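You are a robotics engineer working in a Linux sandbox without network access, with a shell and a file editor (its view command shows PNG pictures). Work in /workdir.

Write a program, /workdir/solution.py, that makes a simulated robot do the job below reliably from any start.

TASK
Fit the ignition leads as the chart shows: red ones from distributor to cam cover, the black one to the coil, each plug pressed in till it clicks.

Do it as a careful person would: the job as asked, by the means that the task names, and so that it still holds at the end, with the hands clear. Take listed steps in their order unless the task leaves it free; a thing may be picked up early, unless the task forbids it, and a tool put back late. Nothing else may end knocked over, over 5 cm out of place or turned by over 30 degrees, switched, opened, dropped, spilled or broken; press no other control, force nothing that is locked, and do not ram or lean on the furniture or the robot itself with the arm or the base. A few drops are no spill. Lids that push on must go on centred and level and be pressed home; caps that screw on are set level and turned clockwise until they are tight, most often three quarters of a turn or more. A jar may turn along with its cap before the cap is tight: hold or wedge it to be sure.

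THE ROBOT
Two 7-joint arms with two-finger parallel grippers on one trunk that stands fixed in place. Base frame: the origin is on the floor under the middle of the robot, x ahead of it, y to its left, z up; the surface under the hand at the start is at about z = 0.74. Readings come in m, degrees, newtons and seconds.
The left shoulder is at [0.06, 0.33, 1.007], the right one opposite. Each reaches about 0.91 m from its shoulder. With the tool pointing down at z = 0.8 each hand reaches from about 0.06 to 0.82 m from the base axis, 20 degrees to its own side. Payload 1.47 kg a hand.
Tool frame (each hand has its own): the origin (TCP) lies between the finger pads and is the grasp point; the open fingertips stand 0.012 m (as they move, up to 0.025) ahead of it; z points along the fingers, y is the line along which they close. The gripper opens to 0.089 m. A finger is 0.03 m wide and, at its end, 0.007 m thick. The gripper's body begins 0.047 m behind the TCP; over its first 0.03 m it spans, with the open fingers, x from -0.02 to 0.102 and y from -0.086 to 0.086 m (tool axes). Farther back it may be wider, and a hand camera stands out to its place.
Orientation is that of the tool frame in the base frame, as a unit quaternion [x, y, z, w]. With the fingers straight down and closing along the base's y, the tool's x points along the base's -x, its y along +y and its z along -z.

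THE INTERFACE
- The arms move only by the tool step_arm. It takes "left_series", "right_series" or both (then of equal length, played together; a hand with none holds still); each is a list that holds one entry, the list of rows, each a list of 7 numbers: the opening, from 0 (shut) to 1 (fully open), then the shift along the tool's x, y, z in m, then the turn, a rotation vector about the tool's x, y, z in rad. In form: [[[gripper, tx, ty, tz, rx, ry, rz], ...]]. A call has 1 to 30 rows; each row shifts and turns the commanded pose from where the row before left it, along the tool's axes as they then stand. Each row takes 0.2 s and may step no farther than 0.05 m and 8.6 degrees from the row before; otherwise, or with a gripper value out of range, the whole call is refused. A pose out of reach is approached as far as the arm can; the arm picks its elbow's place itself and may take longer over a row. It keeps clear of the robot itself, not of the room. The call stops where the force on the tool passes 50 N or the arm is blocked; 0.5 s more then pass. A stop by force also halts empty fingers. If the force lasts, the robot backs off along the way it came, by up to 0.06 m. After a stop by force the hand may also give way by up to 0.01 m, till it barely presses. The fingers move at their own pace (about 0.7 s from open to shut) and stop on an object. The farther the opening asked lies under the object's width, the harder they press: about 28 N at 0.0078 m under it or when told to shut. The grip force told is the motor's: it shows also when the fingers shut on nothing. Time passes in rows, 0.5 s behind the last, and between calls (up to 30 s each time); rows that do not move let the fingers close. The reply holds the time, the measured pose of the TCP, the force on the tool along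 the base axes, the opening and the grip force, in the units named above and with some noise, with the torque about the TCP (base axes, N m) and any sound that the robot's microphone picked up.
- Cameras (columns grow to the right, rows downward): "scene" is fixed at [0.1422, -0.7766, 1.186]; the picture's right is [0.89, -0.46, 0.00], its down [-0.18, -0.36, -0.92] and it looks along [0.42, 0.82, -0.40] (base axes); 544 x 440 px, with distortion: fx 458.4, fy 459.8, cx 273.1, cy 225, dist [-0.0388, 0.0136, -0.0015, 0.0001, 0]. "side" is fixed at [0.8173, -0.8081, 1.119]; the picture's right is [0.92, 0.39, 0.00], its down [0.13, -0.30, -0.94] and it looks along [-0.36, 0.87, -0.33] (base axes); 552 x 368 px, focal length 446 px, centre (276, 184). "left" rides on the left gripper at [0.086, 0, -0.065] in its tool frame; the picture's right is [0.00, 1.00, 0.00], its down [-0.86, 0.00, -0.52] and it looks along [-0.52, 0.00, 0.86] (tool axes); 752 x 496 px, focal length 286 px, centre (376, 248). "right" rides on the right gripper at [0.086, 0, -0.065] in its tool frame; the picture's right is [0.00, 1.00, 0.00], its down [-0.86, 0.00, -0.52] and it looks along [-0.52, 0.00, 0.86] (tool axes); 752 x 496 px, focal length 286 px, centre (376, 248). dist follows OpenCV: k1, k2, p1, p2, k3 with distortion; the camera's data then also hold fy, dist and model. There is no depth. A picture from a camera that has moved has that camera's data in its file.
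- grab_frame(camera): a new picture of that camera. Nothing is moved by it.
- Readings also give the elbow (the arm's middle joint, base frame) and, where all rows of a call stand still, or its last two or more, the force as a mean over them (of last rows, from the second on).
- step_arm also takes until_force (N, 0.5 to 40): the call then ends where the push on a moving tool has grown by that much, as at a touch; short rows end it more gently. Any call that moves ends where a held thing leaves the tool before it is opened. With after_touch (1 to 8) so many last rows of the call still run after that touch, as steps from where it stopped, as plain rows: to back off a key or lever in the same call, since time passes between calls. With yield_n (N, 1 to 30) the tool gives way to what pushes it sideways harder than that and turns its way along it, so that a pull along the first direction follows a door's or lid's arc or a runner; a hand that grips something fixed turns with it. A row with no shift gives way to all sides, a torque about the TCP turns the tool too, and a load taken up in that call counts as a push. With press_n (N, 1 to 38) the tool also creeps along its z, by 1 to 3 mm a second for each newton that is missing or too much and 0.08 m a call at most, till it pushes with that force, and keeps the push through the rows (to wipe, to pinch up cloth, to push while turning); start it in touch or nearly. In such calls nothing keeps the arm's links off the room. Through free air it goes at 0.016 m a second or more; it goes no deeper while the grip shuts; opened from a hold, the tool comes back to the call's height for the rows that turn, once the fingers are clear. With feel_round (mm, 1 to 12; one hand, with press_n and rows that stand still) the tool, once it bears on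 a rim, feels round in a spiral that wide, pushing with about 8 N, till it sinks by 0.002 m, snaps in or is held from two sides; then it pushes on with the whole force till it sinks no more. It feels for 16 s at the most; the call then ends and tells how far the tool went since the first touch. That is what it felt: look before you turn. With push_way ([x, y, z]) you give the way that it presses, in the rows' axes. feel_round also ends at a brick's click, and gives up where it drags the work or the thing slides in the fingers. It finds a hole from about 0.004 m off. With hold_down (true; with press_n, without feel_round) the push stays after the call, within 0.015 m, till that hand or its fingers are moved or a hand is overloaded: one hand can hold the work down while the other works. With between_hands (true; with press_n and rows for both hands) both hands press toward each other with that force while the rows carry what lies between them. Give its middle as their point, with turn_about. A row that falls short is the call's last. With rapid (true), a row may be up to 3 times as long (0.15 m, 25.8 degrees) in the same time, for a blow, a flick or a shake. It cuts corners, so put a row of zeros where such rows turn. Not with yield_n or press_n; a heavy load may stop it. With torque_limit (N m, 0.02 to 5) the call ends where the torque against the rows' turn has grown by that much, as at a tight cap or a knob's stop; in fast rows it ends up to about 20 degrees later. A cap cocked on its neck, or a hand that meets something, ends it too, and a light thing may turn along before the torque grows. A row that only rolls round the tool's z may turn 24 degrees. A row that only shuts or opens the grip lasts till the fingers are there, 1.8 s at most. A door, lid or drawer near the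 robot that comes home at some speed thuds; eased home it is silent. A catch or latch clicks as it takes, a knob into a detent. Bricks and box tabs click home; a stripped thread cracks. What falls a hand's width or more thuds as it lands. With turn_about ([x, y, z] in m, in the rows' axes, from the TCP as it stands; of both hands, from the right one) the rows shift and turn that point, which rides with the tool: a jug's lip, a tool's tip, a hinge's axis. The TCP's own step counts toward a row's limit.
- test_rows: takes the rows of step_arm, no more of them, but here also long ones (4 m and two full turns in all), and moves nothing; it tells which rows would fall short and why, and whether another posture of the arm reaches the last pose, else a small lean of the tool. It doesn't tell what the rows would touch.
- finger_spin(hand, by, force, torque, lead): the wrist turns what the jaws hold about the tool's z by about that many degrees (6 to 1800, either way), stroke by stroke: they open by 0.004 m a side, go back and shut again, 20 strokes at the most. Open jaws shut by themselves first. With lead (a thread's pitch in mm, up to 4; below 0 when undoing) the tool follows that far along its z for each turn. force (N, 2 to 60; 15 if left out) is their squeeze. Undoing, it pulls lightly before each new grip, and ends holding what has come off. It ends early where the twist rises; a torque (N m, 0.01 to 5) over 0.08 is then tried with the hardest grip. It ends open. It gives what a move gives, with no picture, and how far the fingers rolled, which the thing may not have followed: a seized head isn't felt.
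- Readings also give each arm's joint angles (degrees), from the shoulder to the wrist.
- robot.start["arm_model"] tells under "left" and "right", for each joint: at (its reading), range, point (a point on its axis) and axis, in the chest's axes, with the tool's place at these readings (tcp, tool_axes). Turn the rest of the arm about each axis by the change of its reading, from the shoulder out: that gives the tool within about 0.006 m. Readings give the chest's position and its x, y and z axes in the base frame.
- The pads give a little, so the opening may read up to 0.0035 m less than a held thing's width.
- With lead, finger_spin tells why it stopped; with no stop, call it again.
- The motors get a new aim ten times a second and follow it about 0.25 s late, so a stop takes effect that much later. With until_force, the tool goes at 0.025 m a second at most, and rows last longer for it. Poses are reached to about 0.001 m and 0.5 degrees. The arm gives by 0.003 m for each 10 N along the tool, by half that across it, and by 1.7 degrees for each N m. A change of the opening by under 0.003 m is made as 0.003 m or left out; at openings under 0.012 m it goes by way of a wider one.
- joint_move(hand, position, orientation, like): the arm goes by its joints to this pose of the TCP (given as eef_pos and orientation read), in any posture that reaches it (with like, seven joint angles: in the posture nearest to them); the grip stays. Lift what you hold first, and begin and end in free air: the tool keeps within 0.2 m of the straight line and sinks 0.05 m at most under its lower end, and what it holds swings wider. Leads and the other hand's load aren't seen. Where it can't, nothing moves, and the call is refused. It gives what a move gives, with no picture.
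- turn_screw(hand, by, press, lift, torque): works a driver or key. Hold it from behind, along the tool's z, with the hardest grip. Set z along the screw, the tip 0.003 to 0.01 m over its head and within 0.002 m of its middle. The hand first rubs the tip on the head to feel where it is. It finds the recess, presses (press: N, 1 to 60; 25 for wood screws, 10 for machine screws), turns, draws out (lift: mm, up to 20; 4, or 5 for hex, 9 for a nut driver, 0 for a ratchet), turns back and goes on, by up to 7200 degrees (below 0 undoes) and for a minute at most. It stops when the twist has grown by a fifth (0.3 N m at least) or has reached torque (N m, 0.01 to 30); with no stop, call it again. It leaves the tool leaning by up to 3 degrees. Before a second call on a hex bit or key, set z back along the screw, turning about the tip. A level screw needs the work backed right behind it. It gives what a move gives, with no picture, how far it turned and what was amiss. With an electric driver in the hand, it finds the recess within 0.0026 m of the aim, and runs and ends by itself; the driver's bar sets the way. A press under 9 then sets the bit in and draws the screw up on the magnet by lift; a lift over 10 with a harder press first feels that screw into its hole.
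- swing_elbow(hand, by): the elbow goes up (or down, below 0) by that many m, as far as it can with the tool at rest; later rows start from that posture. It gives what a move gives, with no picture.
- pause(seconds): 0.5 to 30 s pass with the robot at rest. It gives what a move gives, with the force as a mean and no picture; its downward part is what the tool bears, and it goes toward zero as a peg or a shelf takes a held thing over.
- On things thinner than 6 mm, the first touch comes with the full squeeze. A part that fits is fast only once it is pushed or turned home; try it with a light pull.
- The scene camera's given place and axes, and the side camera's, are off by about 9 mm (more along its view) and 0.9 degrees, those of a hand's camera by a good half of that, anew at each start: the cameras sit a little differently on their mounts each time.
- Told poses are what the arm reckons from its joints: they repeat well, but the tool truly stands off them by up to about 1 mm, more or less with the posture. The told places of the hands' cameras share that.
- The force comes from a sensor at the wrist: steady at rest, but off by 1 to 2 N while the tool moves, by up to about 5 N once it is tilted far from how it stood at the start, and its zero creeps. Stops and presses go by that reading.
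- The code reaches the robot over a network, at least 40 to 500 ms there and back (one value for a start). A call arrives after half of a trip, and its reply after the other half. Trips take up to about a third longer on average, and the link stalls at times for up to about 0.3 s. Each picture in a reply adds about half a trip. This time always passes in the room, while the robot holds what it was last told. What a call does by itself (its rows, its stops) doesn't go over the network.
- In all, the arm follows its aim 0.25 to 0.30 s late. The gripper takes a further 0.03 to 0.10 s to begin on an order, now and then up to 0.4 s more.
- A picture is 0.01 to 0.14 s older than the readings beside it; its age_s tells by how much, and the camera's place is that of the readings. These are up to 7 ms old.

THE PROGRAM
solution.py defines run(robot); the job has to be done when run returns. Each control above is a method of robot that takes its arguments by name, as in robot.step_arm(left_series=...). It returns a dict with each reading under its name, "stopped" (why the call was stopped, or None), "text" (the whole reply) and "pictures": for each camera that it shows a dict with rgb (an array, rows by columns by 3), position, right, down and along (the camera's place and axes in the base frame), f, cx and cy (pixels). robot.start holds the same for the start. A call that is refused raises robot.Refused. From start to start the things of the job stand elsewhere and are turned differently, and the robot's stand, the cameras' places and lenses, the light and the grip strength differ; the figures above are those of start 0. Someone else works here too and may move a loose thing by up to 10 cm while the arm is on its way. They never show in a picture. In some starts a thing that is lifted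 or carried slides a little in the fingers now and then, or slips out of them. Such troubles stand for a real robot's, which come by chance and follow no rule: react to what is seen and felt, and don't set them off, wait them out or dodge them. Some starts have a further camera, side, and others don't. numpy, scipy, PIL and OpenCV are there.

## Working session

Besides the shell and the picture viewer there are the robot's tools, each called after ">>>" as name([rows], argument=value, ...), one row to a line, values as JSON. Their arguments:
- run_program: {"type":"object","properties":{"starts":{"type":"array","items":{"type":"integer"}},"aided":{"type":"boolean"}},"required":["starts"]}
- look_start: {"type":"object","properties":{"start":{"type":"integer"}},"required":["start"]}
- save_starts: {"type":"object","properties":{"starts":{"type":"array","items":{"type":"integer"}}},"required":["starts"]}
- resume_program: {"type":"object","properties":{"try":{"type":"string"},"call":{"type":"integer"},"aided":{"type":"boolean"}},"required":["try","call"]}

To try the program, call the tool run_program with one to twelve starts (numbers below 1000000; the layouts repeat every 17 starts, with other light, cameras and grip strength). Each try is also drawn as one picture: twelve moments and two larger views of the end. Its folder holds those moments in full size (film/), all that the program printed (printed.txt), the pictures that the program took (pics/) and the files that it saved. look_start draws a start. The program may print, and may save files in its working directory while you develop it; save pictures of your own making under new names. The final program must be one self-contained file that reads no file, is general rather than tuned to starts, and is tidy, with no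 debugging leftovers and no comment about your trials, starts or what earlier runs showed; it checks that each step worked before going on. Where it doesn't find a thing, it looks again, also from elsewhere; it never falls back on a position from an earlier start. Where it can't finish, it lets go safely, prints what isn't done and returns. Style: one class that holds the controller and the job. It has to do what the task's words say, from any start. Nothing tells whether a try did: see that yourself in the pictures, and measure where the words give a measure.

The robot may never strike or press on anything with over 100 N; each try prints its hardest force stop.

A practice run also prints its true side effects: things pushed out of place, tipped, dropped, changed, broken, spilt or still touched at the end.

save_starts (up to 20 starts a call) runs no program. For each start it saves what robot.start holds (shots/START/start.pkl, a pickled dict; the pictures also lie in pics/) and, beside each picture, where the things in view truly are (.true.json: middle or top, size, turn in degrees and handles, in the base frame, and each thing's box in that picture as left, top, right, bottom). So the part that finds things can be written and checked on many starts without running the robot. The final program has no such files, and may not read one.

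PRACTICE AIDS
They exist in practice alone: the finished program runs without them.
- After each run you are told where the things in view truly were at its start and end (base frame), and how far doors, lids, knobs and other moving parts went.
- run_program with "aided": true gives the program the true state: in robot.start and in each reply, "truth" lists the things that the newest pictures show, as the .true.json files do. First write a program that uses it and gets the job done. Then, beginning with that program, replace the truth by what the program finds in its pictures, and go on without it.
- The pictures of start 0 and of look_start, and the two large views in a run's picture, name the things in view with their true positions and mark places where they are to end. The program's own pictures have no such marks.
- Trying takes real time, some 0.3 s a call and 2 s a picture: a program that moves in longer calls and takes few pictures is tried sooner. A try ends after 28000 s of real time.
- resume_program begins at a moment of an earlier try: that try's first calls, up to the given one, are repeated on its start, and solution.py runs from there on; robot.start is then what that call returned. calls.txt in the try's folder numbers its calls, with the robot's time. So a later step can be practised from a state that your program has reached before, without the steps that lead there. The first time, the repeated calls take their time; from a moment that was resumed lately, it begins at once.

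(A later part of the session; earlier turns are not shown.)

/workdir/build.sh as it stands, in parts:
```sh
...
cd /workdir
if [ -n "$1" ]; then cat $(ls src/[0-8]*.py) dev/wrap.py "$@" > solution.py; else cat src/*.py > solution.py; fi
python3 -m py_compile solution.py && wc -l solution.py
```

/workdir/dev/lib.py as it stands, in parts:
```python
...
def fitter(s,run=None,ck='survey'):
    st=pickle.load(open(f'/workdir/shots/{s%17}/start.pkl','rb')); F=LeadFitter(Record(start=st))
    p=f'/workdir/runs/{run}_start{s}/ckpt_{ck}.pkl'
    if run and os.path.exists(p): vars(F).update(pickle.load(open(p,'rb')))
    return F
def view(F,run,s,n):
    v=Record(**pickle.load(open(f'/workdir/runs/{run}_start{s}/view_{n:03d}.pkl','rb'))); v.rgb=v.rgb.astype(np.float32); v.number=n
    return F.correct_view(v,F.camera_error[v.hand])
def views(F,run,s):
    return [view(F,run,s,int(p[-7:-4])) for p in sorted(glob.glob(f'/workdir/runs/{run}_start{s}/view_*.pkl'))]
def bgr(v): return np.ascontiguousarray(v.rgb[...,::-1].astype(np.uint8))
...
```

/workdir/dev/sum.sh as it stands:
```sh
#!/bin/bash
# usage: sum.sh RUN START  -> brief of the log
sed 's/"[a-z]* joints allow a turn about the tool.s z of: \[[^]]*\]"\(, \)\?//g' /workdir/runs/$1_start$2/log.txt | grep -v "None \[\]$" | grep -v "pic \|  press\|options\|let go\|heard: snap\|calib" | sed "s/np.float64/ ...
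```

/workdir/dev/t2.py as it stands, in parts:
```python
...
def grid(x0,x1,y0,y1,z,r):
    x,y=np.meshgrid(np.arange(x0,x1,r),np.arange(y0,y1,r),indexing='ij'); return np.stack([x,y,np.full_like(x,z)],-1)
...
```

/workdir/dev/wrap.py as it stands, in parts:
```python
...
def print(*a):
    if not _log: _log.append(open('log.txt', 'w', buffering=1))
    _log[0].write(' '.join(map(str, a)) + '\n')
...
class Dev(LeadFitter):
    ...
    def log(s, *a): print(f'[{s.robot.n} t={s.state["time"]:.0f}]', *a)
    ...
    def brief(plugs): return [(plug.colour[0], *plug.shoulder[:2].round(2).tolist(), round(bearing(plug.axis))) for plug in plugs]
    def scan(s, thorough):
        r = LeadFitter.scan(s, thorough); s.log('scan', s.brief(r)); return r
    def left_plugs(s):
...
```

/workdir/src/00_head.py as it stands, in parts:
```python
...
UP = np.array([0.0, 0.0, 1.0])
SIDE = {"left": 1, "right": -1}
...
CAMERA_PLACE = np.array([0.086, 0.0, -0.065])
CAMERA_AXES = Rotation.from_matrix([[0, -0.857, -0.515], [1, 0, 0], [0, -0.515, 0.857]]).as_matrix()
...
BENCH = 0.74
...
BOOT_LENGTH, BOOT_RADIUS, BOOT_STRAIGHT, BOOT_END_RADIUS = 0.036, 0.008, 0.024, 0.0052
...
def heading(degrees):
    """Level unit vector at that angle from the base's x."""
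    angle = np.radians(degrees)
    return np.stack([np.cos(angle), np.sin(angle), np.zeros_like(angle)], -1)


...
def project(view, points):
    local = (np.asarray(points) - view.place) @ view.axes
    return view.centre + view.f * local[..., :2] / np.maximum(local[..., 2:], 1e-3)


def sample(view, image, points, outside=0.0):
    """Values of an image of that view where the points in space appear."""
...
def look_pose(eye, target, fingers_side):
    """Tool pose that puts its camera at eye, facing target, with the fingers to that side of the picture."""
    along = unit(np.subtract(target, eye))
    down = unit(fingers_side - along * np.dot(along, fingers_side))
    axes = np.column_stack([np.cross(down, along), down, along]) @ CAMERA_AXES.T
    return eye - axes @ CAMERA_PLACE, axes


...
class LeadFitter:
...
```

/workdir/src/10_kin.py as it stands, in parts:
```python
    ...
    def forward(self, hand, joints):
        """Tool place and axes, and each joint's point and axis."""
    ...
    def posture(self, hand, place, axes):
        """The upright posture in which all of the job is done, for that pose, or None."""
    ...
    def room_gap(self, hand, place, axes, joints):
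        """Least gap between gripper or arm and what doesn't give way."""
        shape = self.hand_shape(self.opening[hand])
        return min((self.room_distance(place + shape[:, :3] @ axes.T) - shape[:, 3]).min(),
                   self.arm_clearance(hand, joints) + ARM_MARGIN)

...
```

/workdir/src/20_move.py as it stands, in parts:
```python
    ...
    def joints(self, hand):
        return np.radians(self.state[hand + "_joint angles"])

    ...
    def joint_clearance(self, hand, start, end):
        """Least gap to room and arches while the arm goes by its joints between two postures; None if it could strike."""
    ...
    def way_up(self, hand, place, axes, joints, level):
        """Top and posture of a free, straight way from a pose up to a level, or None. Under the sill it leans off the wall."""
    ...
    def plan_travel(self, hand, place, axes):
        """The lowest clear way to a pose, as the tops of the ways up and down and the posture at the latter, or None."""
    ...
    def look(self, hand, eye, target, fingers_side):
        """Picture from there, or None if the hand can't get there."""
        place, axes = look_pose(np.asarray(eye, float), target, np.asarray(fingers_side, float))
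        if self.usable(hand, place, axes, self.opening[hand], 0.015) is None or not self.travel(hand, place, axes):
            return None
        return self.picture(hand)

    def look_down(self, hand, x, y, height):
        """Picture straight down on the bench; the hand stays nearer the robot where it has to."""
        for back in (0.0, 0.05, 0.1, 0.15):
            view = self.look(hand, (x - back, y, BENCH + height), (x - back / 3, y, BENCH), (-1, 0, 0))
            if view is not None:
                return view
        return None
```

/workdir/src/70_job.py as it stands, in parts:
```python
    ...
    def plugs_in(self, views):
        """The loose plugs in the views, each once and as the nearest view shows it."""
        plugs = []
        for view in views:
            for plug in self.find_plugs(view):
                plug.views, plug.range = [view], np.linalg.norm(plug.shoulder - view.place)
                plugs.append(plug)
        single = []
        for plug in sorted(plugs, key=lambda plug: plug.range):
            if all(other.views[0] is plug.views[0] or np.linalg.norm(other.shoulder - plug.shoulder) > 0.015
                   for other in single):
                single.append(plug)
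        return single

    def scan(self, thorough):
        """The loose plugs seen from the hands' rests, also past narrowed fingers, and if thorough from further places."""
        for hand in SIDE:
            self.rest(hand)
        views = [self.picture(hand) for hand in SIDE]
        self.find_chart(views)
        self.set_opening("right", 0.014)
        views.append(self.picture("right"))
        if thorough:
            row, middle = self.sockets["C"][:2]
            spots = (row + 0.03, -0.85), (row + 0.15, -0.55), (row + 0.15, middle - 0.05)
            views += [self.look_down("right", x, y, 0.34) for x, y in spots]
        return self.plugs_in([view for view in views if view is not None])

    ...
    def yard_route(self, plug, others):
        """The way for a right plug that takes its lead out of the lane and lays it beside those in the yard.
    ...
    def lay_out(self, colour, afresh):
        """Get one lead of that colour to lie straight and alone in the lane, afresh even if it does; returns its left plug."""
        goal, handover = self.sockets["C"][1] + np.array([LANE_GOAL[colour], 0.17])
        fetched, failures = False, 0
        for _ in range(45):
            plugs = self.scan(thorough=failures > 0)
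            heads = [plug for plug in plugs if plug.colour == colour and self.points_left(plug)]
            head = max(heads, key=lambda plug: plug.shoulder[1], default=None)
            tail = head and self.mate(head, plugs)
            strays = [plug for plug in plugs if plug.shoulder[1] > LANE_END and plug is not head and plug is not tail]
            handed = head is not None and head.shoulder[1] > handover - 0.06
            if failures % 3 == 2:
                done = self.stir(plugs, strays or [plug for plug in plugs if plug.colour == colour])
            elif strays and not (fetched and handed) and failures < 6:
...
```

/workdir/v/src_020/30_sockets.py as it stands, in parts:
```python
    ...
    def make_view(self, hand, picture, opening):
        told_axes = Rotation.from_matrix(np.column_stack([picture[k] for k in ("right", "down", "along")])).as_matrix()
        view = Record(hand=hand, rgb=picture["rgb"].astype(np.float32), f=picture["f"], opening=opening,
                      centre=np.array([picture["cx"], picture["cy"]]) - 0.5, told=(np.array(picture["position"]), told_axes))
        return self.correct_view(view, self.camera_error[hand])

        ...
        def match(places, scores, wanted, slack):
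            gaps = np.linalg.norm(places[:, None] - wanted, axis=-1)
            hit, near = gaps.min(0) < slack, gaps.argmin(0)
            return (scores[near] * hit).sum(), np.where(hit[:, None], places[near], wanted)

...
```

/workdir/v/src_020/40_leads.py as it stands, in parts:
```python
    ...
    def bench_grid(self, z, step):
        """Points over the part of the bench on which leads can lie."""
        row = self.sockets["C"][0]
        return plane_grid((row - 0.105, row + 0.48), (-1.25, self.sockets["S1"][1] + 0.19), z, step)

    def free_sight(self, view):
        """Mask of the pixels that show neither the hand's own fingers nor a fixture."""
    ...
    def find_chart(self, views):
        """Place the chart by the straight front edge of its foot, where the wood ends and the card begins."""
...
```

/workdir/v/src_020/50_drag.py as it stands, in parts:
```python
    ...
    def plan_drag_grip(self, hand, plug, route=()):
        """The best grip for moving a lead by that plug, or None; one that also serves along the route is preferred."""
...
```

View /tmp/m.png

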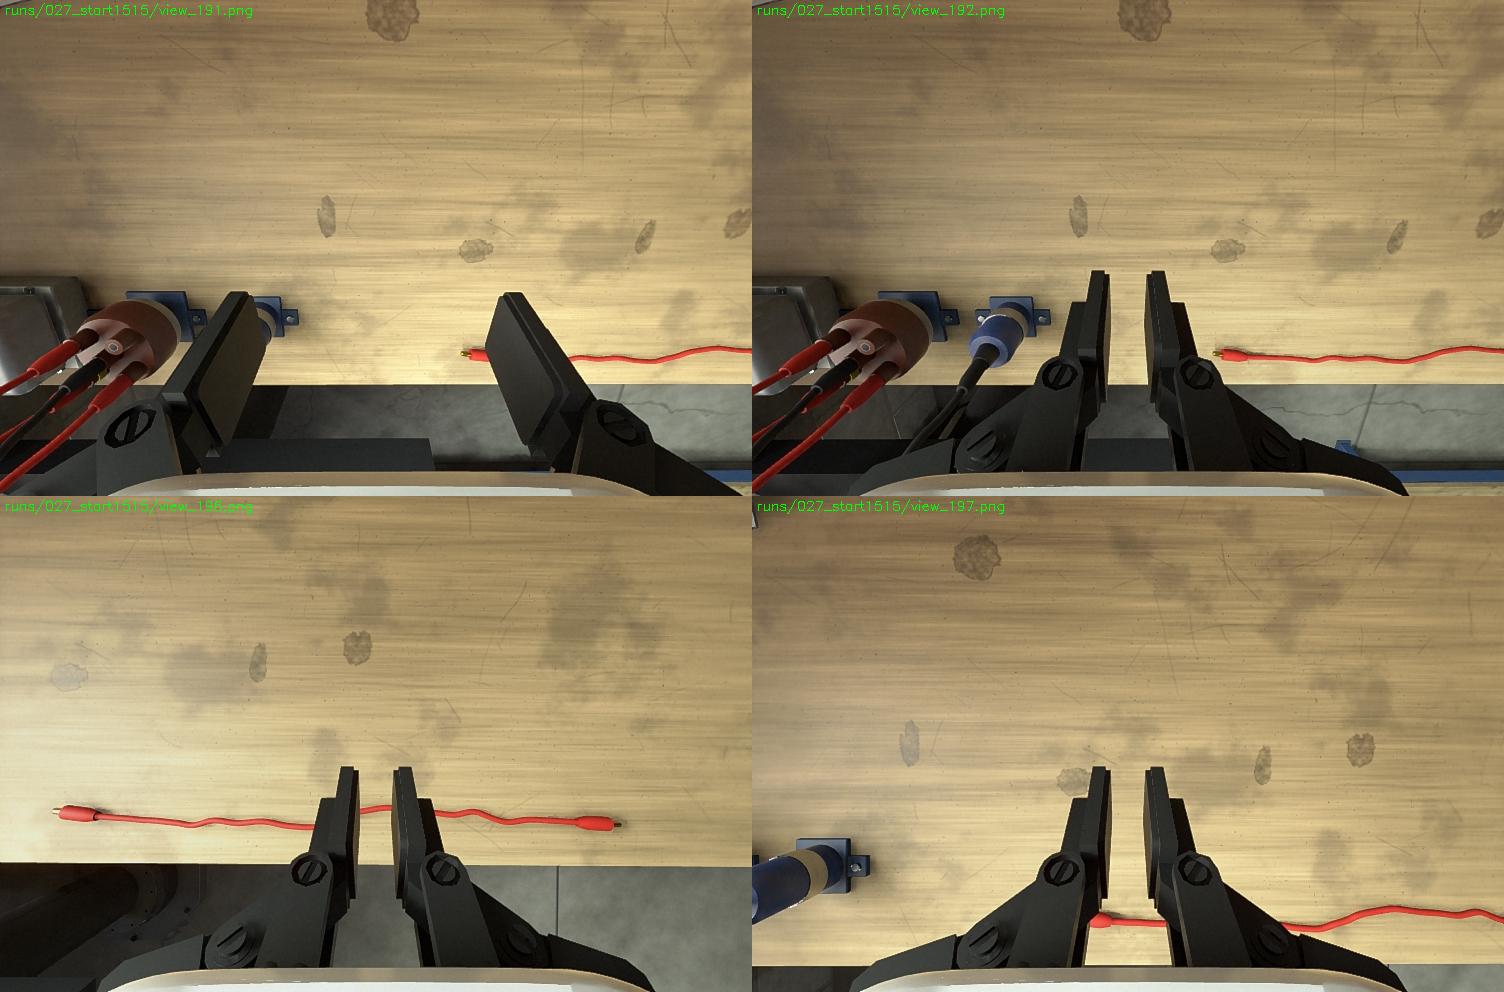

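```bash
cd /workdir && cat > dev/t30.py <<'EOF'
exec(open('/workdir/dev/lib.py').read())
F=fitter(1515,'027','S3')
def detail(F,view,centre,colour='red'):
    tints=F.tints(view); grid=F.bench_grid(BENCH+BOOT_RADIUS,0.002)
    parts = ([(t, r) for t in (-3, -8, -13, -18, -23) for r in (-5, 0, 5)] + [(-29, -3), (-29, 3), (-34, 0), (-42, 0)],
                 [(t, r) for t in (4, 7, 10) for r in (-2, 0, 2)],
                 [(t, r) for t in (3.5, 8) for r in (-6.5, 6.5)],
                 [(t, r) for t in (-4, -12, -20) for r in (-11.5, 11.5)] + [(-40, -9), (-40, 9)])
    axes = heading(np.arange(0, 360, 6)); frames = np.stack([axes, np.cross(UP, axes)])
    offsets = [0.001 * np.einsum("pk,kad->apd", np.array(part) + (13, 0), frames) for part in parts]
    tint=tints[colour]*view.free
    blur=cv2.blur(sample(view, tint, grid), (5, 5)); near=np.linalg.norm(grid-centre,axis=-1)<0.02
    print(view.number,'thick max',blur[near].max(),'wood',F.wood[view.hand],'range',np.linalg.norm(view.place-centre))
    middles=grid[near&(blur>0.5)]
    if not len(middles): return
    boot, pin, front, flank = (sample(view, tint, middles[:, None, None] + offset).mean(-1) for offset in offsets)
    brass, shown = (sample(view, image, middles[:, None, None] + offsets[1]).mean(-1) for image in (tints["brass"], view.free))
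    sc=(boot - pin - 0.5 * front - 0.5 * flank + 0.5 * np.minimum(brass, 0.6))
    i,j=np.unravel_index(sc.argmax(),sc.shape)
    print('  best',sc[i,j],middles[i],j*6,dict(boot=boot[i,j],pin=pin[i,j],front=front[i,j],flank=flank[i,j],brass=brass[i,j],shown=shown[i,j]))
ims=[]
for n in (192,196):
    v=view(F,'027',1515,n); c=np.array([0.408,-0.524,0.748]); detail(F,v,c)
    p=project(v,c).round().astype(int); sl=np.s_[p[1]-20:p[1]+20,p[0]-30:p[0]+30]
    row=[bgr(v)[sl]]+[np.dstack([(v.tints[k][sl]*255).astype(np.uint8)]*3) for k in ('red','brass')]+[np.dstack([(v.free[sl]*255).astype(np.uint8)]*3)]
    ims.append(np.hstack(row))
cv2.imwrite('/tmp/m.png',cv2.resize(np.vstack(ims),None,fx=6,fy=6,interpolation=cv2.INTER_NEAREST))
EOF
python3 dev/t30.py
```

```text
192 thick max 0.0 wood [0.0661 0.1551] range 0.48230548340654955
196 thick max 0.9899078 wood [0.0589 0.1557] range 0.4738609727911783
  best 0.6317293 [ 0.4075 -0.52    0.748 ] 240 {'boot': np.float32(0.7534935), 'pin': np.float32(0.0), 'front': np.float32(0.15506186), 'flank': np.float32(0.08846656), 'brass': np.float32(0.0), 'shown': np.float32(1.0)}
```

View /tmp/m.png

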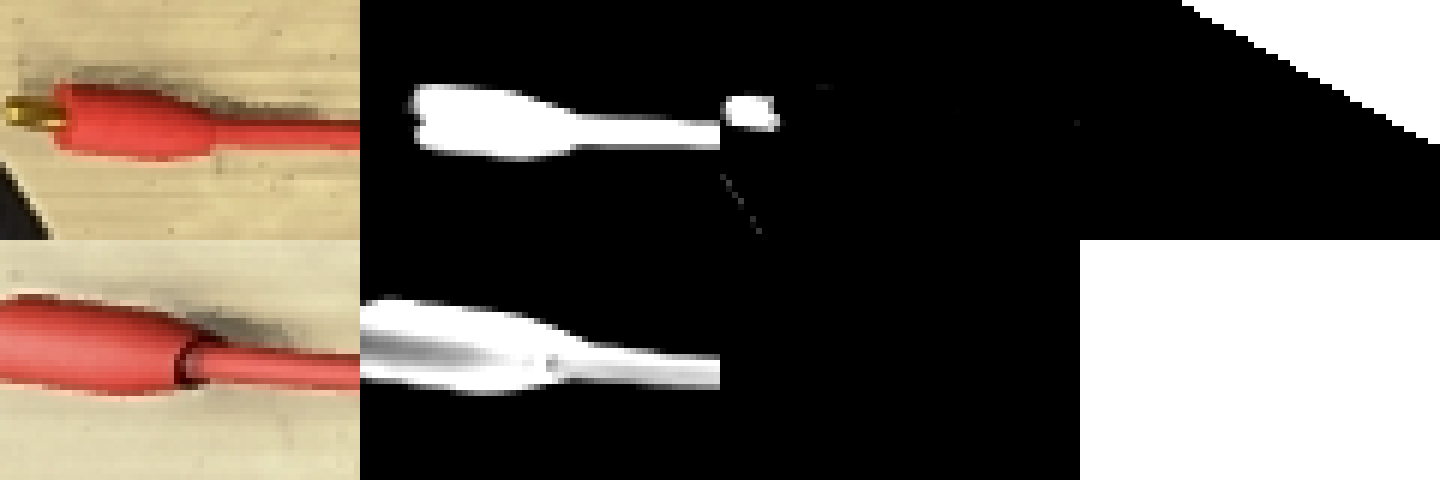

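```bash
cd /workdir && python3 - <<'EOF'
import re
p='src/20_move.py'; s=open(p).read()
s=s.replace('''    def look_down(self, hand, x, y, height):
        """Picture straight down on the bench; the hand stays nearer the robot where it has to."""
        for back in (0.0, 0.05, 0.1, 0.15):
            view = self.look(hand, (x - back, y, BENCH + height), (x - back / 3, y, BENCH), (-1, 0, 0))
''','''    def look_down(self, hand, x, y, height, fingers=180):
        """Picture straight down, with the fingers toward that heading; the hand stays nearer the robot where it has to."""
        for back in (0.0, 0.05, 0.1, 0.15):
            view = self.look(hand, (x - back, y, BENCH + height), (x - back / 3, y, BENCH), heading(fingers))
''')
open(p,'w').write(s)
p='src/70_job.py'; s=open(p).read()
s=s.replace('''    def scan(self, thorough):
        """The loose plugs seen from the hands' rests, also past narrowed fingers, and if thorough from further places."""
''','''    def scan(self, failures):
        """The loose plugs seen from the hands' rests, also past narrowed fingers, and after each failure from new places."""
''')
s=s.replace('''        if thorough:
            row, middle = self.sockets["C"][:2]
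            spots = (row + 0.03, -0.85), (row + 0.15, -0.55), (row + 0.15, middle - 0.05)
            views += [self.look_down("right", x, y, 0.34) for x, y in spots]
''','''        if failures:
            (row, middle), (ahead, aside) = self.sockets["C"][:2], 0.05 * heading(100 * failures)[:2]
            spots = (row + 0.03, -0.85, 180), (row + 0.05, -0.6, -100), (row + 0.15, middle - 0.05, 180)
            views += [self.look_down("right", x + ahead, y + aside, 0.34, fingers) for x, y, fingers in spots]
''')
s=s.replace('plugs = self.scan(thorough=failures > 0)','plugs = self.scan(failures)')
s=s.replace('''            if all(other.views[0] is plug.views[0] or np.linalg.norm(other.shoulder - plug.shoulder) > 0.015
                   for other in single):
''','''            if all(np.linalg.norm(other.shoulder - plug.shoulder) > (0.03 if other.colour == plug.colour else 0.015)
                   for other in single if other.views[0] is not plug.views[0]):
''')
open(p,'w').write(s)
p='dev/wrap.py'; s=open(p).read()
s=s.replace("def scan(s, thorough):\n        r = LeadFitter.scan(s, thorough)","def scan(s, failures):\n        r = LeadFitter.scan(s, failures)")
open(p,'w').write(s)
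EOF
cat dev/t29.py | head -40
```

```text
# offline: travel to and from grips on plugs anywhere on the left part of the bench; the old plan's and the new plan's gaps
exec(open('/workdir/dev/lib.py').read())
rng=np.random.default_rng(0)
for s,run,ck in ((1039,'023','survey'),(65,'019','survey'),(51,'019','S2'),(61,'019','S3')):
    F=fitter(s,run,ck); F.misses=[]; C=F.sockets['C']; n=dict(nogrip=0,there=0,back=0,ok=0,lean=0); t=time.time()
    for k in range(40):
        hand='left' if k%4 else 'right'
        y=C[1]+(rng.uniform(0.2,0.55) if hand=='left' else rng.uniform(-0.7,0.1))
        plug=Record(colour='red',shoulder=np.array([C[0]+rng.uniform(0.065,0.25),y,0.748]),axis=heading(90*SIDE[hand]+rng.uniform(-25,25)),views=[])
        rests={}
        for h in SIDE:
            spot=np.r_[C[:2]+(0.11,0.39 if h=='left' else -0.3),BENCH]; rests[h]=look_pose(spot+(0.11,0,0.36),spot,heading(180)); F.aim[h]=rests[h]
        def put(p): F.aim[hand]=p; F.state=dict(F.state); F.state[hand+'_joint angles']=np.degrees(F.posture(hand,*p))
        put(rests[hand]); g=F.plan_drag_grip(hand,plug)
        if g is None: n['nogrip']+=1; continue
        F.opening[hand]=max(0.04,g.opening); above=(g.place+0.05*g.away,g.axes)
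        p=F.plan_travel(hand,*above)
        if p is None: n['there']+=1; print('no way there',hand,(plug.shoulder-C).round(2)); continue
        n['lean']+=abs(p[1][1]-above[0][1])>0.01
        put(above); q=F.plan_travel(hand,*rests[hand])
        if q is None: n['back']+=1; print('no way back',hand,(plug.shoulder-C).round(2)); continue
        n['ok']+=1
    print(s,ck,n,round(time.time()-t))
```

```bash
cd /workdir && cat > dev/t31.py <<'EOF'
# offline: which of the search views are reachable, and what they cover
exec(open('/workdir/dev/lib.py').read())
ims=[]
for s,run,ck in ((1515,'027','S3'),(1510,'027','S3'),(1507,'027','C'),(1509,'027','survey'),(1502,'027','survey')):
    F=fitter(s,run,ck); C=F.sockets['C']; rests={}; row=[]
    for h in SIDE:
        spot=np.r_[C[:2]+(0.11,0.39 if h=='left' else -0.3),BENCH]; rests[h]=look_pose(spot+(0.11,0,0.36),spot,heading(180)); F.aim[h]=rests[h]
    def put(hand,p): F.aim[hand]=p; F.state=dict(F.state); F.state[hand+'_joint angles']=np.degrees(F.posture(hand,*p))
    def travel(hand,place,axes):
        if F.plan_travel(hand,place,axes) is None: out.append('noway'); return False
        put(hand,(place,axes)); return True
    taken=[]
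    def picture(hand):
        place,axes=F.aim[hand]; cam=axes@CAMERA_AXES
        v=F.make_view(hand,dict(rgb=np.zeros((496,752,3),np.uint8),f=286,cx=376,cy=248,position=place+axes@CAMERA_PLACE,right=cam[:,0],down=cam[:,1],along=cam[:,2]),F.opening[hand])
        taken.append(v); return v
    F.travel=travel; F.picture=picture; F.find_chart=lambda v:None; F.plugs_in=lambda v:[]
    def so(h,w): F.opening[h]=w
    F.set_opening=so
    for h in SIDE: put(h,rests[h])
    for failures in range(0,6):
        out=[]; taken.clear(); F.scan(failures)
        g=F.bench_grid(BENCH+0.008,0.005); cover=sum(sample(v,F.free_sight(v),g) for v in taken)
        print(s,failures,out,[v.place[:2].round(2).tolist() for v in taken[3:]])
        row.append(np.pad(np.clip(cover*50+(cover>0.5)*50,0,255).astype(np.uint8)[::-1,::-1],((2,2),(2,2)),constant_values=255)[:,:350])
    ims.append(np.vstack([r[:121] for r in row]))
h=min(i.shape[0] for i in ims); cv2.imwrite('/tmp/m.png',np.hstack([i[:h] for i in ims]))
EOF
python3 dev/t31.py
```

```text
1515 0 [] []
1515 1 [] [[0.49, -0.8], [0.51, -0.56]]
1515 2 [] [[0.45, -0.87], [0.47, -0.62], [0.42, -0.12]]
1515 3 [] [[0.52, -0.89], [0.54, -0.65], [0.64, -0.15]]
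1515 4 [] [[0.53, -0.82], [0.56, -0.57]]
1515 5 [] [[0.46, -0.82], [0.48, -0.57]]
1510 0 [] []
1510 1 [] [[0.35, -0.8], [0.36, -0.55]]
1510 2 [] [[0.31, -0.86], [0.32, -0.61]]
1510 3 [] [[0.38, -0.89], [0.39, -0.64], [0.5, -0.19]]
1510 4 [] [[0.39, -0.81], [0.41, -0.56]]
1510 5 [] [[0.32, -0.81], [0.33, -0.56]]
1507 0 [] []
1507 1 [] [[0.44, -0.8], [0.46, -0.55]]
1507 2 [] [[0.4, -0.86], [0.42, -0.62]]
1507 3 [] [[0.47, -0.89], [0.49, -0.65], [0.59, -0.19]]
1507 4 [] [[0.49, -0.81], [0.5, -0.57], [0.61, -0.12]]
1507 5 [] [[0.41, -0.81], [0.43, -0.57]]
1509 0 [] []
1509 1 [] [[0.4, -0.81], [0.42, -0.55], [0.52, -0.06]]
1509 2 [] [[0.36, -0.87], [0.38, -0.61], [0.48, -0.13]]
1509 3 [] [[0.43, -0.9], [0.45, -0.64], [0.55, -0.15]]
1509 4 [] [[0.44, -0.82], [0.46, -0.56], [0.56, -0.08]]
1509 5 [] [[0.37, -0.82], [0.39, -0.56], [0.49, -0.08]]
1502 0 [] []
1502 1 [] [[0.49, -0.8], [0.51, -0.55], [0.61, -0.1]]
1502 2 [] [[0.45, -0.86], [0.47, -0.62], [0.57, -0.17]]
1502 3 [] [[0.53, -0.89], [0.54, -0.64], [0.65, -0.2]]
1502 4 [] [[0.54, -0.82], [0.56, -0.57], [0.66, -0.12]]
1502 5 [] [[0.46, -0.82], [0.48, -0.57], [0.58, -0.12]]
```

View /tmp/m.png

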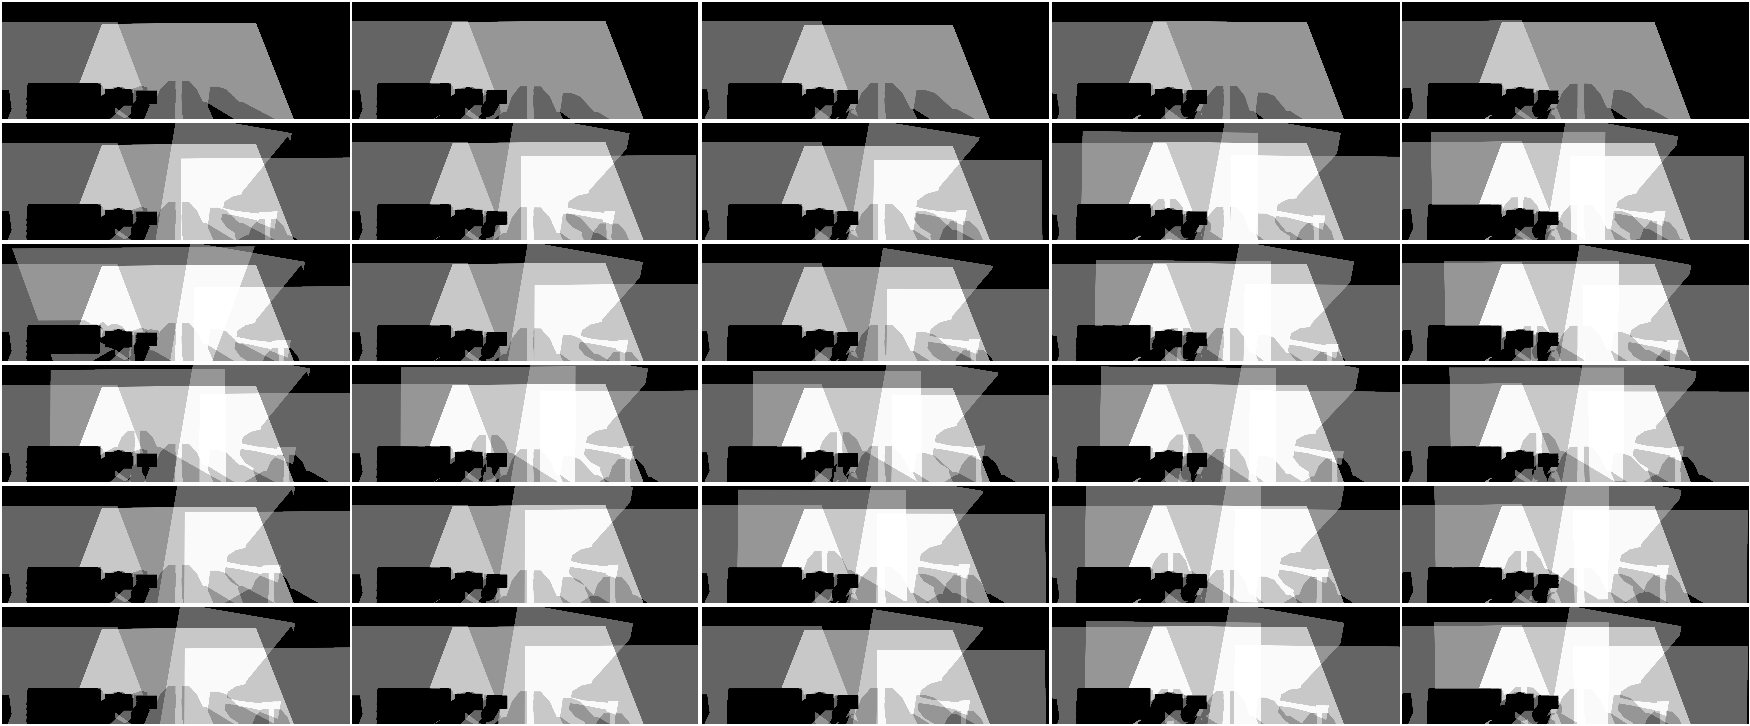

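```bash
cd /workdir && dev/sum.sh 027 1500 210 | sed -n 1,75p
```

```text
[24 t=50] CHECKPOINT survey calls 24
[28 t=53] scan [(r,0.58,-0.33,-96),(r,0.64,0.36,102),(r,0.7,-0.26,-84),(r,0.76,0.26,54),(r,0.54,0.4,96),(r,0.5,0.38,90),(r,0.52,-0.25,-90),(r,0.57,-0.22,-90),(b,0.69,0.07,102)]
[28 t=53] DRAG park lay_out right red [ 0.52 -0.25] -> [ 0.35 -1.16]
[31 t=61] approach right red [ 0.5208 -0.253 ] moved 2
[39 t=73] take right True [ 0.5207 -0.2342  0.7678] dz 2.1 open 0.027 lift 0.0 lean 40 cost 0.8 -> 0.0165
[40 t=73]   watch [ 0.52 -0.23] [(r,0.64,0.36,102),(r,0.76,0.26,54),(r,0.54,0.4,96),(r,0.5,0.38,90),(b,0.69,0.07,102)]
[42 t=76]   watch [ 0.52 -0.33] [(r,0.64,0.36,102),(r,0.5,0.27,96),(r,0.76,0.26,54),(r,0.54,0.4,96),(b,0.69,0.07,102)]
[44 t=78]   watch [ 0.5  -0.45] [(r,0.64,0.36,102),(r,0.76,0.26,54),(r,0.54,0.4,96),(r,0.51,0.15,90),(b,0.69,0.07,96)]
[46 t=81]   watch [ 0.47 -0.57] [(r,0.64,0.36,102),(r,0.76,0.26,54),(r,0.54,0.4,96),(b,0.69,0.07,96),(r,0.51,0.03,84)]
[48 t=84]   watch [ 0.44 -0.69] [(r,0.64,0.36,102),(r,0.76,0.26,54),(r,0.54,0.4,96),(b,0.69,0.07,96),(r,0.5,-0.09,78)]
[50 t=86]   watch [ 0.41 -0.81] [(r,0.64,0.36,102),(r,0.76,0.26,54),(r,0.54,0.4,96),(b,0.69,0.07,96)]
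[52 t=89]   watch [ 0.38 -0.93] [(r,0.64,0.36,102),(r,0.76,0.26,54),(r,0.54,0.4,96),(b,0.69,0.07,96)]
[54 t=92]   watch [ 0.36 -1.05] [(r,0.64,0.36,102),(r,0.76,0.26,54),(r,0.54,0.4,96),(b,0.69,0.07,96)]
[56 t=94]   watch [ 0.35 -1.12] [(r,0.64,0.36,102),(r,0.76,0.26,54),(r,0.54,0.4,96),(b,0.69,0.07,96)]
[59 t=99]   laid [ 0.35 -1.14]
[65 t=107] scan [(r,0.57,-0.33,-102),(r,0.64,0.36,102),(r,0.7,-0.26,-84),(r,0.76,0.26,60),(r,0.54,0.4,96),(r,0.57,-0.22,-90),(r,0.42,-0.52,78),(b,0.69,0.07,102)]
[65 t=107] DRAG park lay_out right red [ 0.57 -0.33] -> [ 0.44 -1.08]
[68 t=114] approach right red [ 0.5721 -0.3327] moved 1
[76 t=125] take right True [ 0.5759 -0.3127  0.7678] dz 2.3 open 0.027 lift 0.0 lean 40 cost 0.0 -> 0.0159
[77 t=125]   watch [ 0.58 -0.31] [(r,0.64,0.36,102),(r,0.76,0.26,54),(r,0.54,0.4,96),(b,0.69,0.07,102)]
[79 t=128]   watch [ 0.57 -0.41] [(r,0.64,0.36,102),(r,0.71,0.17,72),(r,0.54,0.4,96),(b,0.69,0.07,102)]
[81 t=131]   watch [ 0.55 -0.53] [(r,0.64,0.36,96),(r,0.54,0.4,96),(r,0.68,0.06,72),(b,0.69,0.05,102)]
[83 t=134]   watch [ 0.52 -0.65] [(r,0.64,0.36,90),(r,0.54,0.4,96),(b,0.69,0.05,108),(r,0.64,-0.06,72)]
[85 t=136]   watch [ 0.49 -0.77] [(r,0.64,0.36,90),(r,0.54,0.4,96),(b,0.69,0.05,108)]
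[87 t=139]   watch [ 0.46 -0.89] [(r,0.64,0.36,96),(r,0.54,0.4,96),(b,0.69,0.05,102)]
[89 t=141]   watch [ 0.44 -0.99] [(r,0.64,0.36,96),(r,0.54,0.4,96),(b,0.69,0.05,102)]
[91 t=144]   watch [ 0.43 -1.06] [(r,0.64,0.36,96),(r,0.54,0.4,96),(b,0.69,0.05,108)]
[94 t=148]   laid [ 0.44 -1.08]
[100 t=157] scan [(r,0.64,0.36,96),(r,0.52,-0.46,78),(r,0.7,-0.27,-84),(r,0.54,0.4,96),(r,0.57,-0.22,-84),(r,0.42,-0.52,78),(b,0.69,0.05,108)]
[100 t=157] DRAG park lay_out right red [ 0.57 -0.22] -> [ 0.48 -1.03]
[103 t=164] approach right red [ 0.5742 -0.2229] moved 2
[108 t=172] take right True [ 0.5715 -0.204   0.7678] dz 1.8 open 0.027 lift 0.0 lean 40 cost 0.0 -> 0.0165
[109 t=172]   watch [ 0.57 -0.2 ] [(r,0.64,0.36,96),(r,0.54,0.4,96),(b,0.69,0.05,108)]
[111 t=174]   watch [ 0.57 -0.3 ] [(r,0.64,0.36,96),(r,0.54,0.3,96),(b,0.69,0.05,108)]
[113 t=177]   watch [ 0.56 -0.42] [(r,0.64,0.36,96),(r,0.55,0.18,96),(b,0.69,0.05,108)]
[115 t=180]   watch [ 0.54 -0.54] [(r,0.64,0.36,96),(r,0.55,0.06,84),(b,0.69,0.05,108)]
[117 t=182]   watch [ 0.52 -0.66] [(r,0.64,0.36,96),(b,0.69,0.05,108),(r,0.55,-0.06,84)]
[119 t=185]   watch [ 0.49 -0.78] [(r,0.64,0.36,96),(b,0.69,0.05,102),(r,0.55,-0.17,78)]
[121 t=188]   watch [ 0.48 -0.9 ] [(r,0.64,0.36,96),(b,0.69,0.05,102)]
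[123 t=191]   watch [ 0.47 -1.01] [(r,0.64,0.36,96),(b,0.69,0.05,102)]
[126 t=197]   laid [ 0.48 -1.03]
[132 t=204] scan [(r,0.53,-0.41,78),(r,0.64,0.36,96),(r,0.7,-0.27,-84),(r,0.49,-0.58,54),(r,0.42,-0.52,78),(b,0.69,0.05,108)]
[143 t=220] scan [(r,0.53,-0.41,78),(r,0.64,0.36,90),(r,0.71,-0.27,-84),(r,0.48,-1.04,-84),(b,0.69,0.06,102),(r,0.49,-0.58,54),(r,0.42,-0.52,78),(b,0.81,-0.3,-66),(r,0.35,-1.15,-84),(r,0.44,-1.17,-78)]
[143 t=220] DRAG park lay_out right black [ 0.81 -0.3 ] -> [ 0.69 -0.78]
[144 t=223] travel right [ 0.7981 -0.2867  0.8167] False [ 20. -10.   2. 137. -25.  27.  43.] [-268.3  132.8  163.1]
[144 t=223] approach right black [ 0.8061 -0.3019] None
[144 t=223] DRAG failed
[156 t=241] scan [(r,0.53,-0.41,78),(r,0.64,0.36,96),(r,0.71,-0.27,-84),(r,0.48,-1.04,-84),(b,0.69,0.06,102),(r,0.49,-0.58,60),(r,0.42,-0.52,78),(b,0.81,-0.3,-66),(r,0.35,-1.15,-84),(r,0.44,-1.17,-78)]
[156 t=241] DRAG drag_best stir right black [0.69 0.06] -> [ 0.66 -0.26]
[159 t=250] approach right black [0.6881 0.0567] moved 6
[164 t=258] take right True [0.6875 0.0326 0.7706] dz 2.0 open 0.021 lift 0.0 lean 41 cost 1.33 -> 0.0165
[168 t=268] DRAG failed
[181 t=288] scan [(r,0.63,-0.27,-102),(r,0.53,-0.41,78),(b,0.66,-0.27,-78),(r,0.64,0.36,96),(r,0.48,-1.04,-84),(b,0.57,0.1,102),(r,0.49,-0.58,54),(r,0.42,-0.52,78),(r,0.35,-1.15,-84),(r,0.44,-1.17,-78)]
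[181 t=288] DRAG park lay_out right black [ 0.66 -0.27] -> [ 0.69 -0.78]
[194 t=313] approach right black [ 0.6595 -0.2667] None
[194 t=313] DRAG failed
[206 t=332] scan [(r,0.63,-0.27,-108),(r,0.53,-0.41,78),(b,0.66,-0.27,-78),(r,0.64,0.36,96),(r,0.48,-1.04,-78),(b,0.57,0.1,102),(r,0.49,-0.58,54),(r,0.42,-0.52,78),(b,0.66,-0.25,-72),(r,0.35,-1.15,-84),(r,0.44,
[206 t=332] DRAG park lay_out right black [ 0.66 -0.27] -> [ 0.69 -0.78]
[214 t=348] approach right black [ 0.6595 -0.2667] moved 7
[222 t=361] take right True [ 0.6559 -0.2315  0.7738] dz 1.3 open 0.035 lift 0.0 lean 60 cost 3.39 -> 0.0167
[223 t=361]   watch [ 0.66 -0.23] [(r,0.64,0.36,96),(b,0.57,0.09,102)]
[225 t=363]   watch [ 0.67 -0.31] [(r,0.64,0.36,96),(b,0.58,0.0,102)]
[227 t=366]   watch [ 0.67 -0.43] [(r,0.64,0.36,96),(b,0.6,-0.11,96)]
[229 t=369]   watch [ 0.68 -0.55] [(r,0.64,0.36,96)]
[231 t=371]   watch [ 0.69 -0.68] [(r,0.64,0.36,96)]
[233 t=374]   watch [ 0.7  -0.75] [(r,0.64,0.36,96)]
[236 t=378]   laid [ 0.69 -0.78]
[242 t=386] scan [(b,0.65,-0.42,96),(r,0.53,-0.41,78),(r,0.64,0.36,96),(r,0.64,-0.26,-96),(r,0.49,-0.58,54),(r,0.42,-0.52,78),(b,0.69,-0.79,-84)]
[242 t=386] DRAG draw_right lay_out right red [ 0.64 -0.26] -> [ 0.6  -0.36]
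[245 t=392] approach right red [ 0.6414 -0.2649] moved 3
[250 t=401] take right True [ 0.6423 -0.2462  0.7678] dz 1.9 open 0.027 lift 0.0 lean 40 cost 0.0 -> 0.0165
[254 t=407]   laid [ 0.6  -0.36]
[260 t=416] scan [(b,0.65,-0.42,96),(r,0.6,-0.36,-90),(r,0.53,-0.41,78),(r,0.65,0.26,84),(r,0.49,-0.58,60),(r,0.42,-0.52,78),(b,0.69,-0.79,-84)]
[260 t=416] DRAG lay_out take_both_ends left red [0.65 0.26] -> [0.6  0.34]
[263 t=422] approach left red [0.6502 0.2649] moved 1
```

```bash
cd /workdir && for s in 1502 1512; do dev/sum.sh 027 $s 230 | grep -B7 -A4 "left the tool"; echo; done
```

```text
[74 t=126] take left True [0.594  0.1618 0.7704] dz 1.1 open 0.027 lift 0.0 lean 22 cost 1.17 -> 0.016
[78 t=137]   laid [0.59 0.3 ]
[81 t=142]   watch [ 0.48 -0.8 ] [(r,0.59,0.31,90),(r,0.81,0.27,84),(b,0.76,0.09,78)]
[83 t=145]   watch [ 0.45 -0.92] [(r,0.59,0.31,90),(r,0.81,0.27,84),(b,0.76,0.09,78),(r,0.53,-0.05,84)]
[83 t=145] DRAG take_back pull_free left red [ 0.53 -0.05] -> [0.59 0.07]
[87 t=152] approach left red [ 0.5321 -0.0511] moved 2
[95 t=163] take left True [ 0.534  -0.0355  0.7718] dz 0.7 open 0.0125 lift 0.0072 lean 0 cost 1.57 -> 0.0064
   [97 t=173.0] step_arm stopped in row 4 (left hand): the held thing left the tool; the commanded pose is now the measured one [stopped in row 4 (left hand): the held thing left the tool; the commanded pose is now the measured on
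[99 t=175]   laid [0.6  0.07]
[102 t=180]   watch [ 0.45 -0.92] [(r,0.59,0.31,90),(r,0.82,0.27,78),(b,0.75,0.09,78),(r,0.61,0.07,78)]
[104 t=183]   watch [ 0.42 -1.03] [(r,0.59,0.31,90),(r,0.82,0.27,78),(b,0.75,0.09,78),(r,0.61,0.07,84)]
[106 t=185]   watch [ 0.41 -1.1 ] [(r,0.59,0.31,90),(r,0.81,0.27,84),(b,0.75,0.09,78),(r,0.61,0.07,78)]

[39 t=72] take right True [ 0.5471 -0.343   0.7678] dz 1.9 open 0.027 lift 0.0 lean 40 cost 0.8 -> 0.0161
[40 t=72]   watch [ 0.55 -0.34] [(r,0.6,0.24,102),(r,0.64,0.39,96),(r,0.56,0.34,78),(b,0.71,0.03,84)]
[42 t=75]   watch [ 0.56 -0.44] [(r,0.6,0.24,102),(r,0.64,0.39,96),(r,0.56,0.24,84),(r,0.55,0.17,102),(b,0.71,0.03,84)]
[44 t=78]   watch [ 0.55 -0.56] [(r,0.6,0.24,102),(r,0.64,0.39,96),(r,0.57,0.12,84),(b,0.71,0.03,84),(r,0.55,0.05,102)]
[44 t=78] DRAG take_back pull_free left red [0.57 0.12] -> [0.59 0.25]
[47 t=84] approach left red [0.5691 0.1229] moved 1
[52 t=93] take left True [0.5787 0.1079 0.7731] dz 3.2 open 0.035 lift 0.0 lean 28 cost 2.44 -> 0.0139
   [53 t=94.0] step_arm stopped in row 1 (left hand): the held thing left the tool; the commanded pose is now the measured one [stopped in row 1 (left hand): the held thing left the tool; the commanded pose is now the measured one
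[56 t=98] DRAG failed
[60 t=104]   watch [ 0.55 -0.56] [(r,0.6,0.24,102),(r,0.64,0.39,96),(r,0.57,0.12,90),(b,0.71,0.03,84),(r,0.55,0.05,102)]
[60 t=104] DRAG take_back pull_free left red [0.57 0.12] -> [0.59 0.25]
[63 t=110] approach left red [0.5658 0.123 ] moved 2
```

```bash
cd /workdir && cat > dev/t32.py <<'EOF'
exec(open('/workdir/dev/lib.py').read())
F=fitter(1500,'027','survey'); C=F.sockets['C']
import re
n=[int(m.group(1)) for l in open('runs/027_start1500/log.txt') for m in [re.match(r'\[14[0-3] t=\d+\] pic (\d+)',l)] if m]
vs=[view(F,'027',1500,k) for k in range(n[0]-4,n[-1]+1)]
F.find_chart(vs[:2]); print(F.chart, [v.hand for v in vs])
plug=[p for p in F.plugs_in(vs) if p.colour=='black' and p.shoulder[0]>0.78][0]
hand='right'; F.aim['right']=vs[-1].pose; F.state=dict(F.state); F.state['right_joint angles']=[20,-10,2,137,-25,27,43]
g=F.plan_drag_grip(hand,plug,F.yard_route(plug,[])); above=(g.place+0.05*g.away,g.axes); F.opening[hand]=0.04
print(above[0],above[1][:,2]); post=F.posture(hand,*above); print(np.degrees(post), F.room_gap(hand,*above,post), F.room_gap(hand,*F.aim[hand],F.joints(hand)))
for level in (0.0, 0.87, 0.92, 0.97, 1.03, 1.1, 1.18):
    up=F.way_up(hand,*F.aim[hand],F.joints(hand),level); down=up and F.way_up(hand,*above,post,level); end=down and F.posture(hand,down[0],above[1])
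    print(level,up and up[0],down and down[0],end is not None, end is not None and F.joint_clearance(hand,up[1],end))
    if end is not None:
        print('   ',[round(1000*F.room_gap(hand,*F.forward(hand,j)[:2],j)) for j in np.linspace(up[1],end,20)])
print(F.plan_travel(hand,*above))
EOF
python3 dev/t32.py
```

```text
namespace(middle=array([0.7477, 0.025 , 0.742 ]), facing=array([-0.9877,  0.1564, -0.    ])) ['left', 'right', 'right', 'right', 'right', 'right']
[ 0.7981 -0.2867  0.8167] [ 0.2376 -0.246  -0.9397]
[  7.8244  56.5574  -0.8641  60.6486 -19.4028  52.2164  63.9771] 0.0066030300395306454 0.13667352692929133
0.0 [ 0.5297 -0.1534  0.9799] [ 0.7981 -0.2867  0.8167] True None
    [134, 147, 160, 174, 154, 133, 112, 91, 70, 49, 29, 13, 7, 4, -13, -17, -9, -4, 3, 7]
0.87 [ 0.5297 -0.1534  0.9799] [ 0.7981 -0.2867  0.87  ] True None
    [134, 148, 163, 177, 158, 138, 118, 98, 78, 59, 40, 24, 18, 11, 1, -15, -8, 0, 4, 12]
0.92 [ 0.5297 -0.1534  0.9799] [ 0.7981 -0.2867  0.92  ] True None
    [134, 151, 167, 178, 158, 139, 121, 102, 83, 65, 47, 32, 23, 18, 13, -2, -7, 1, 10, 12]
0.97 [ 0.5297 -0.1534  0.9799] [ 0.7981 -0.2867  0.97  ] True None
    [134, 154, 173, 176, 156, 138, 120, 102, 84, 66, 50, 36, 27, 24, 21, 9, -5, 1, 10, 18]
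1.03 [ 0.5297 -0.1534  1.03  ] None False False
1.1 [ 0.5297 -0.1534  1.1   ] None False False
1.18 [ 0.5297 -0.1534  1.18  ] None False False
None
```

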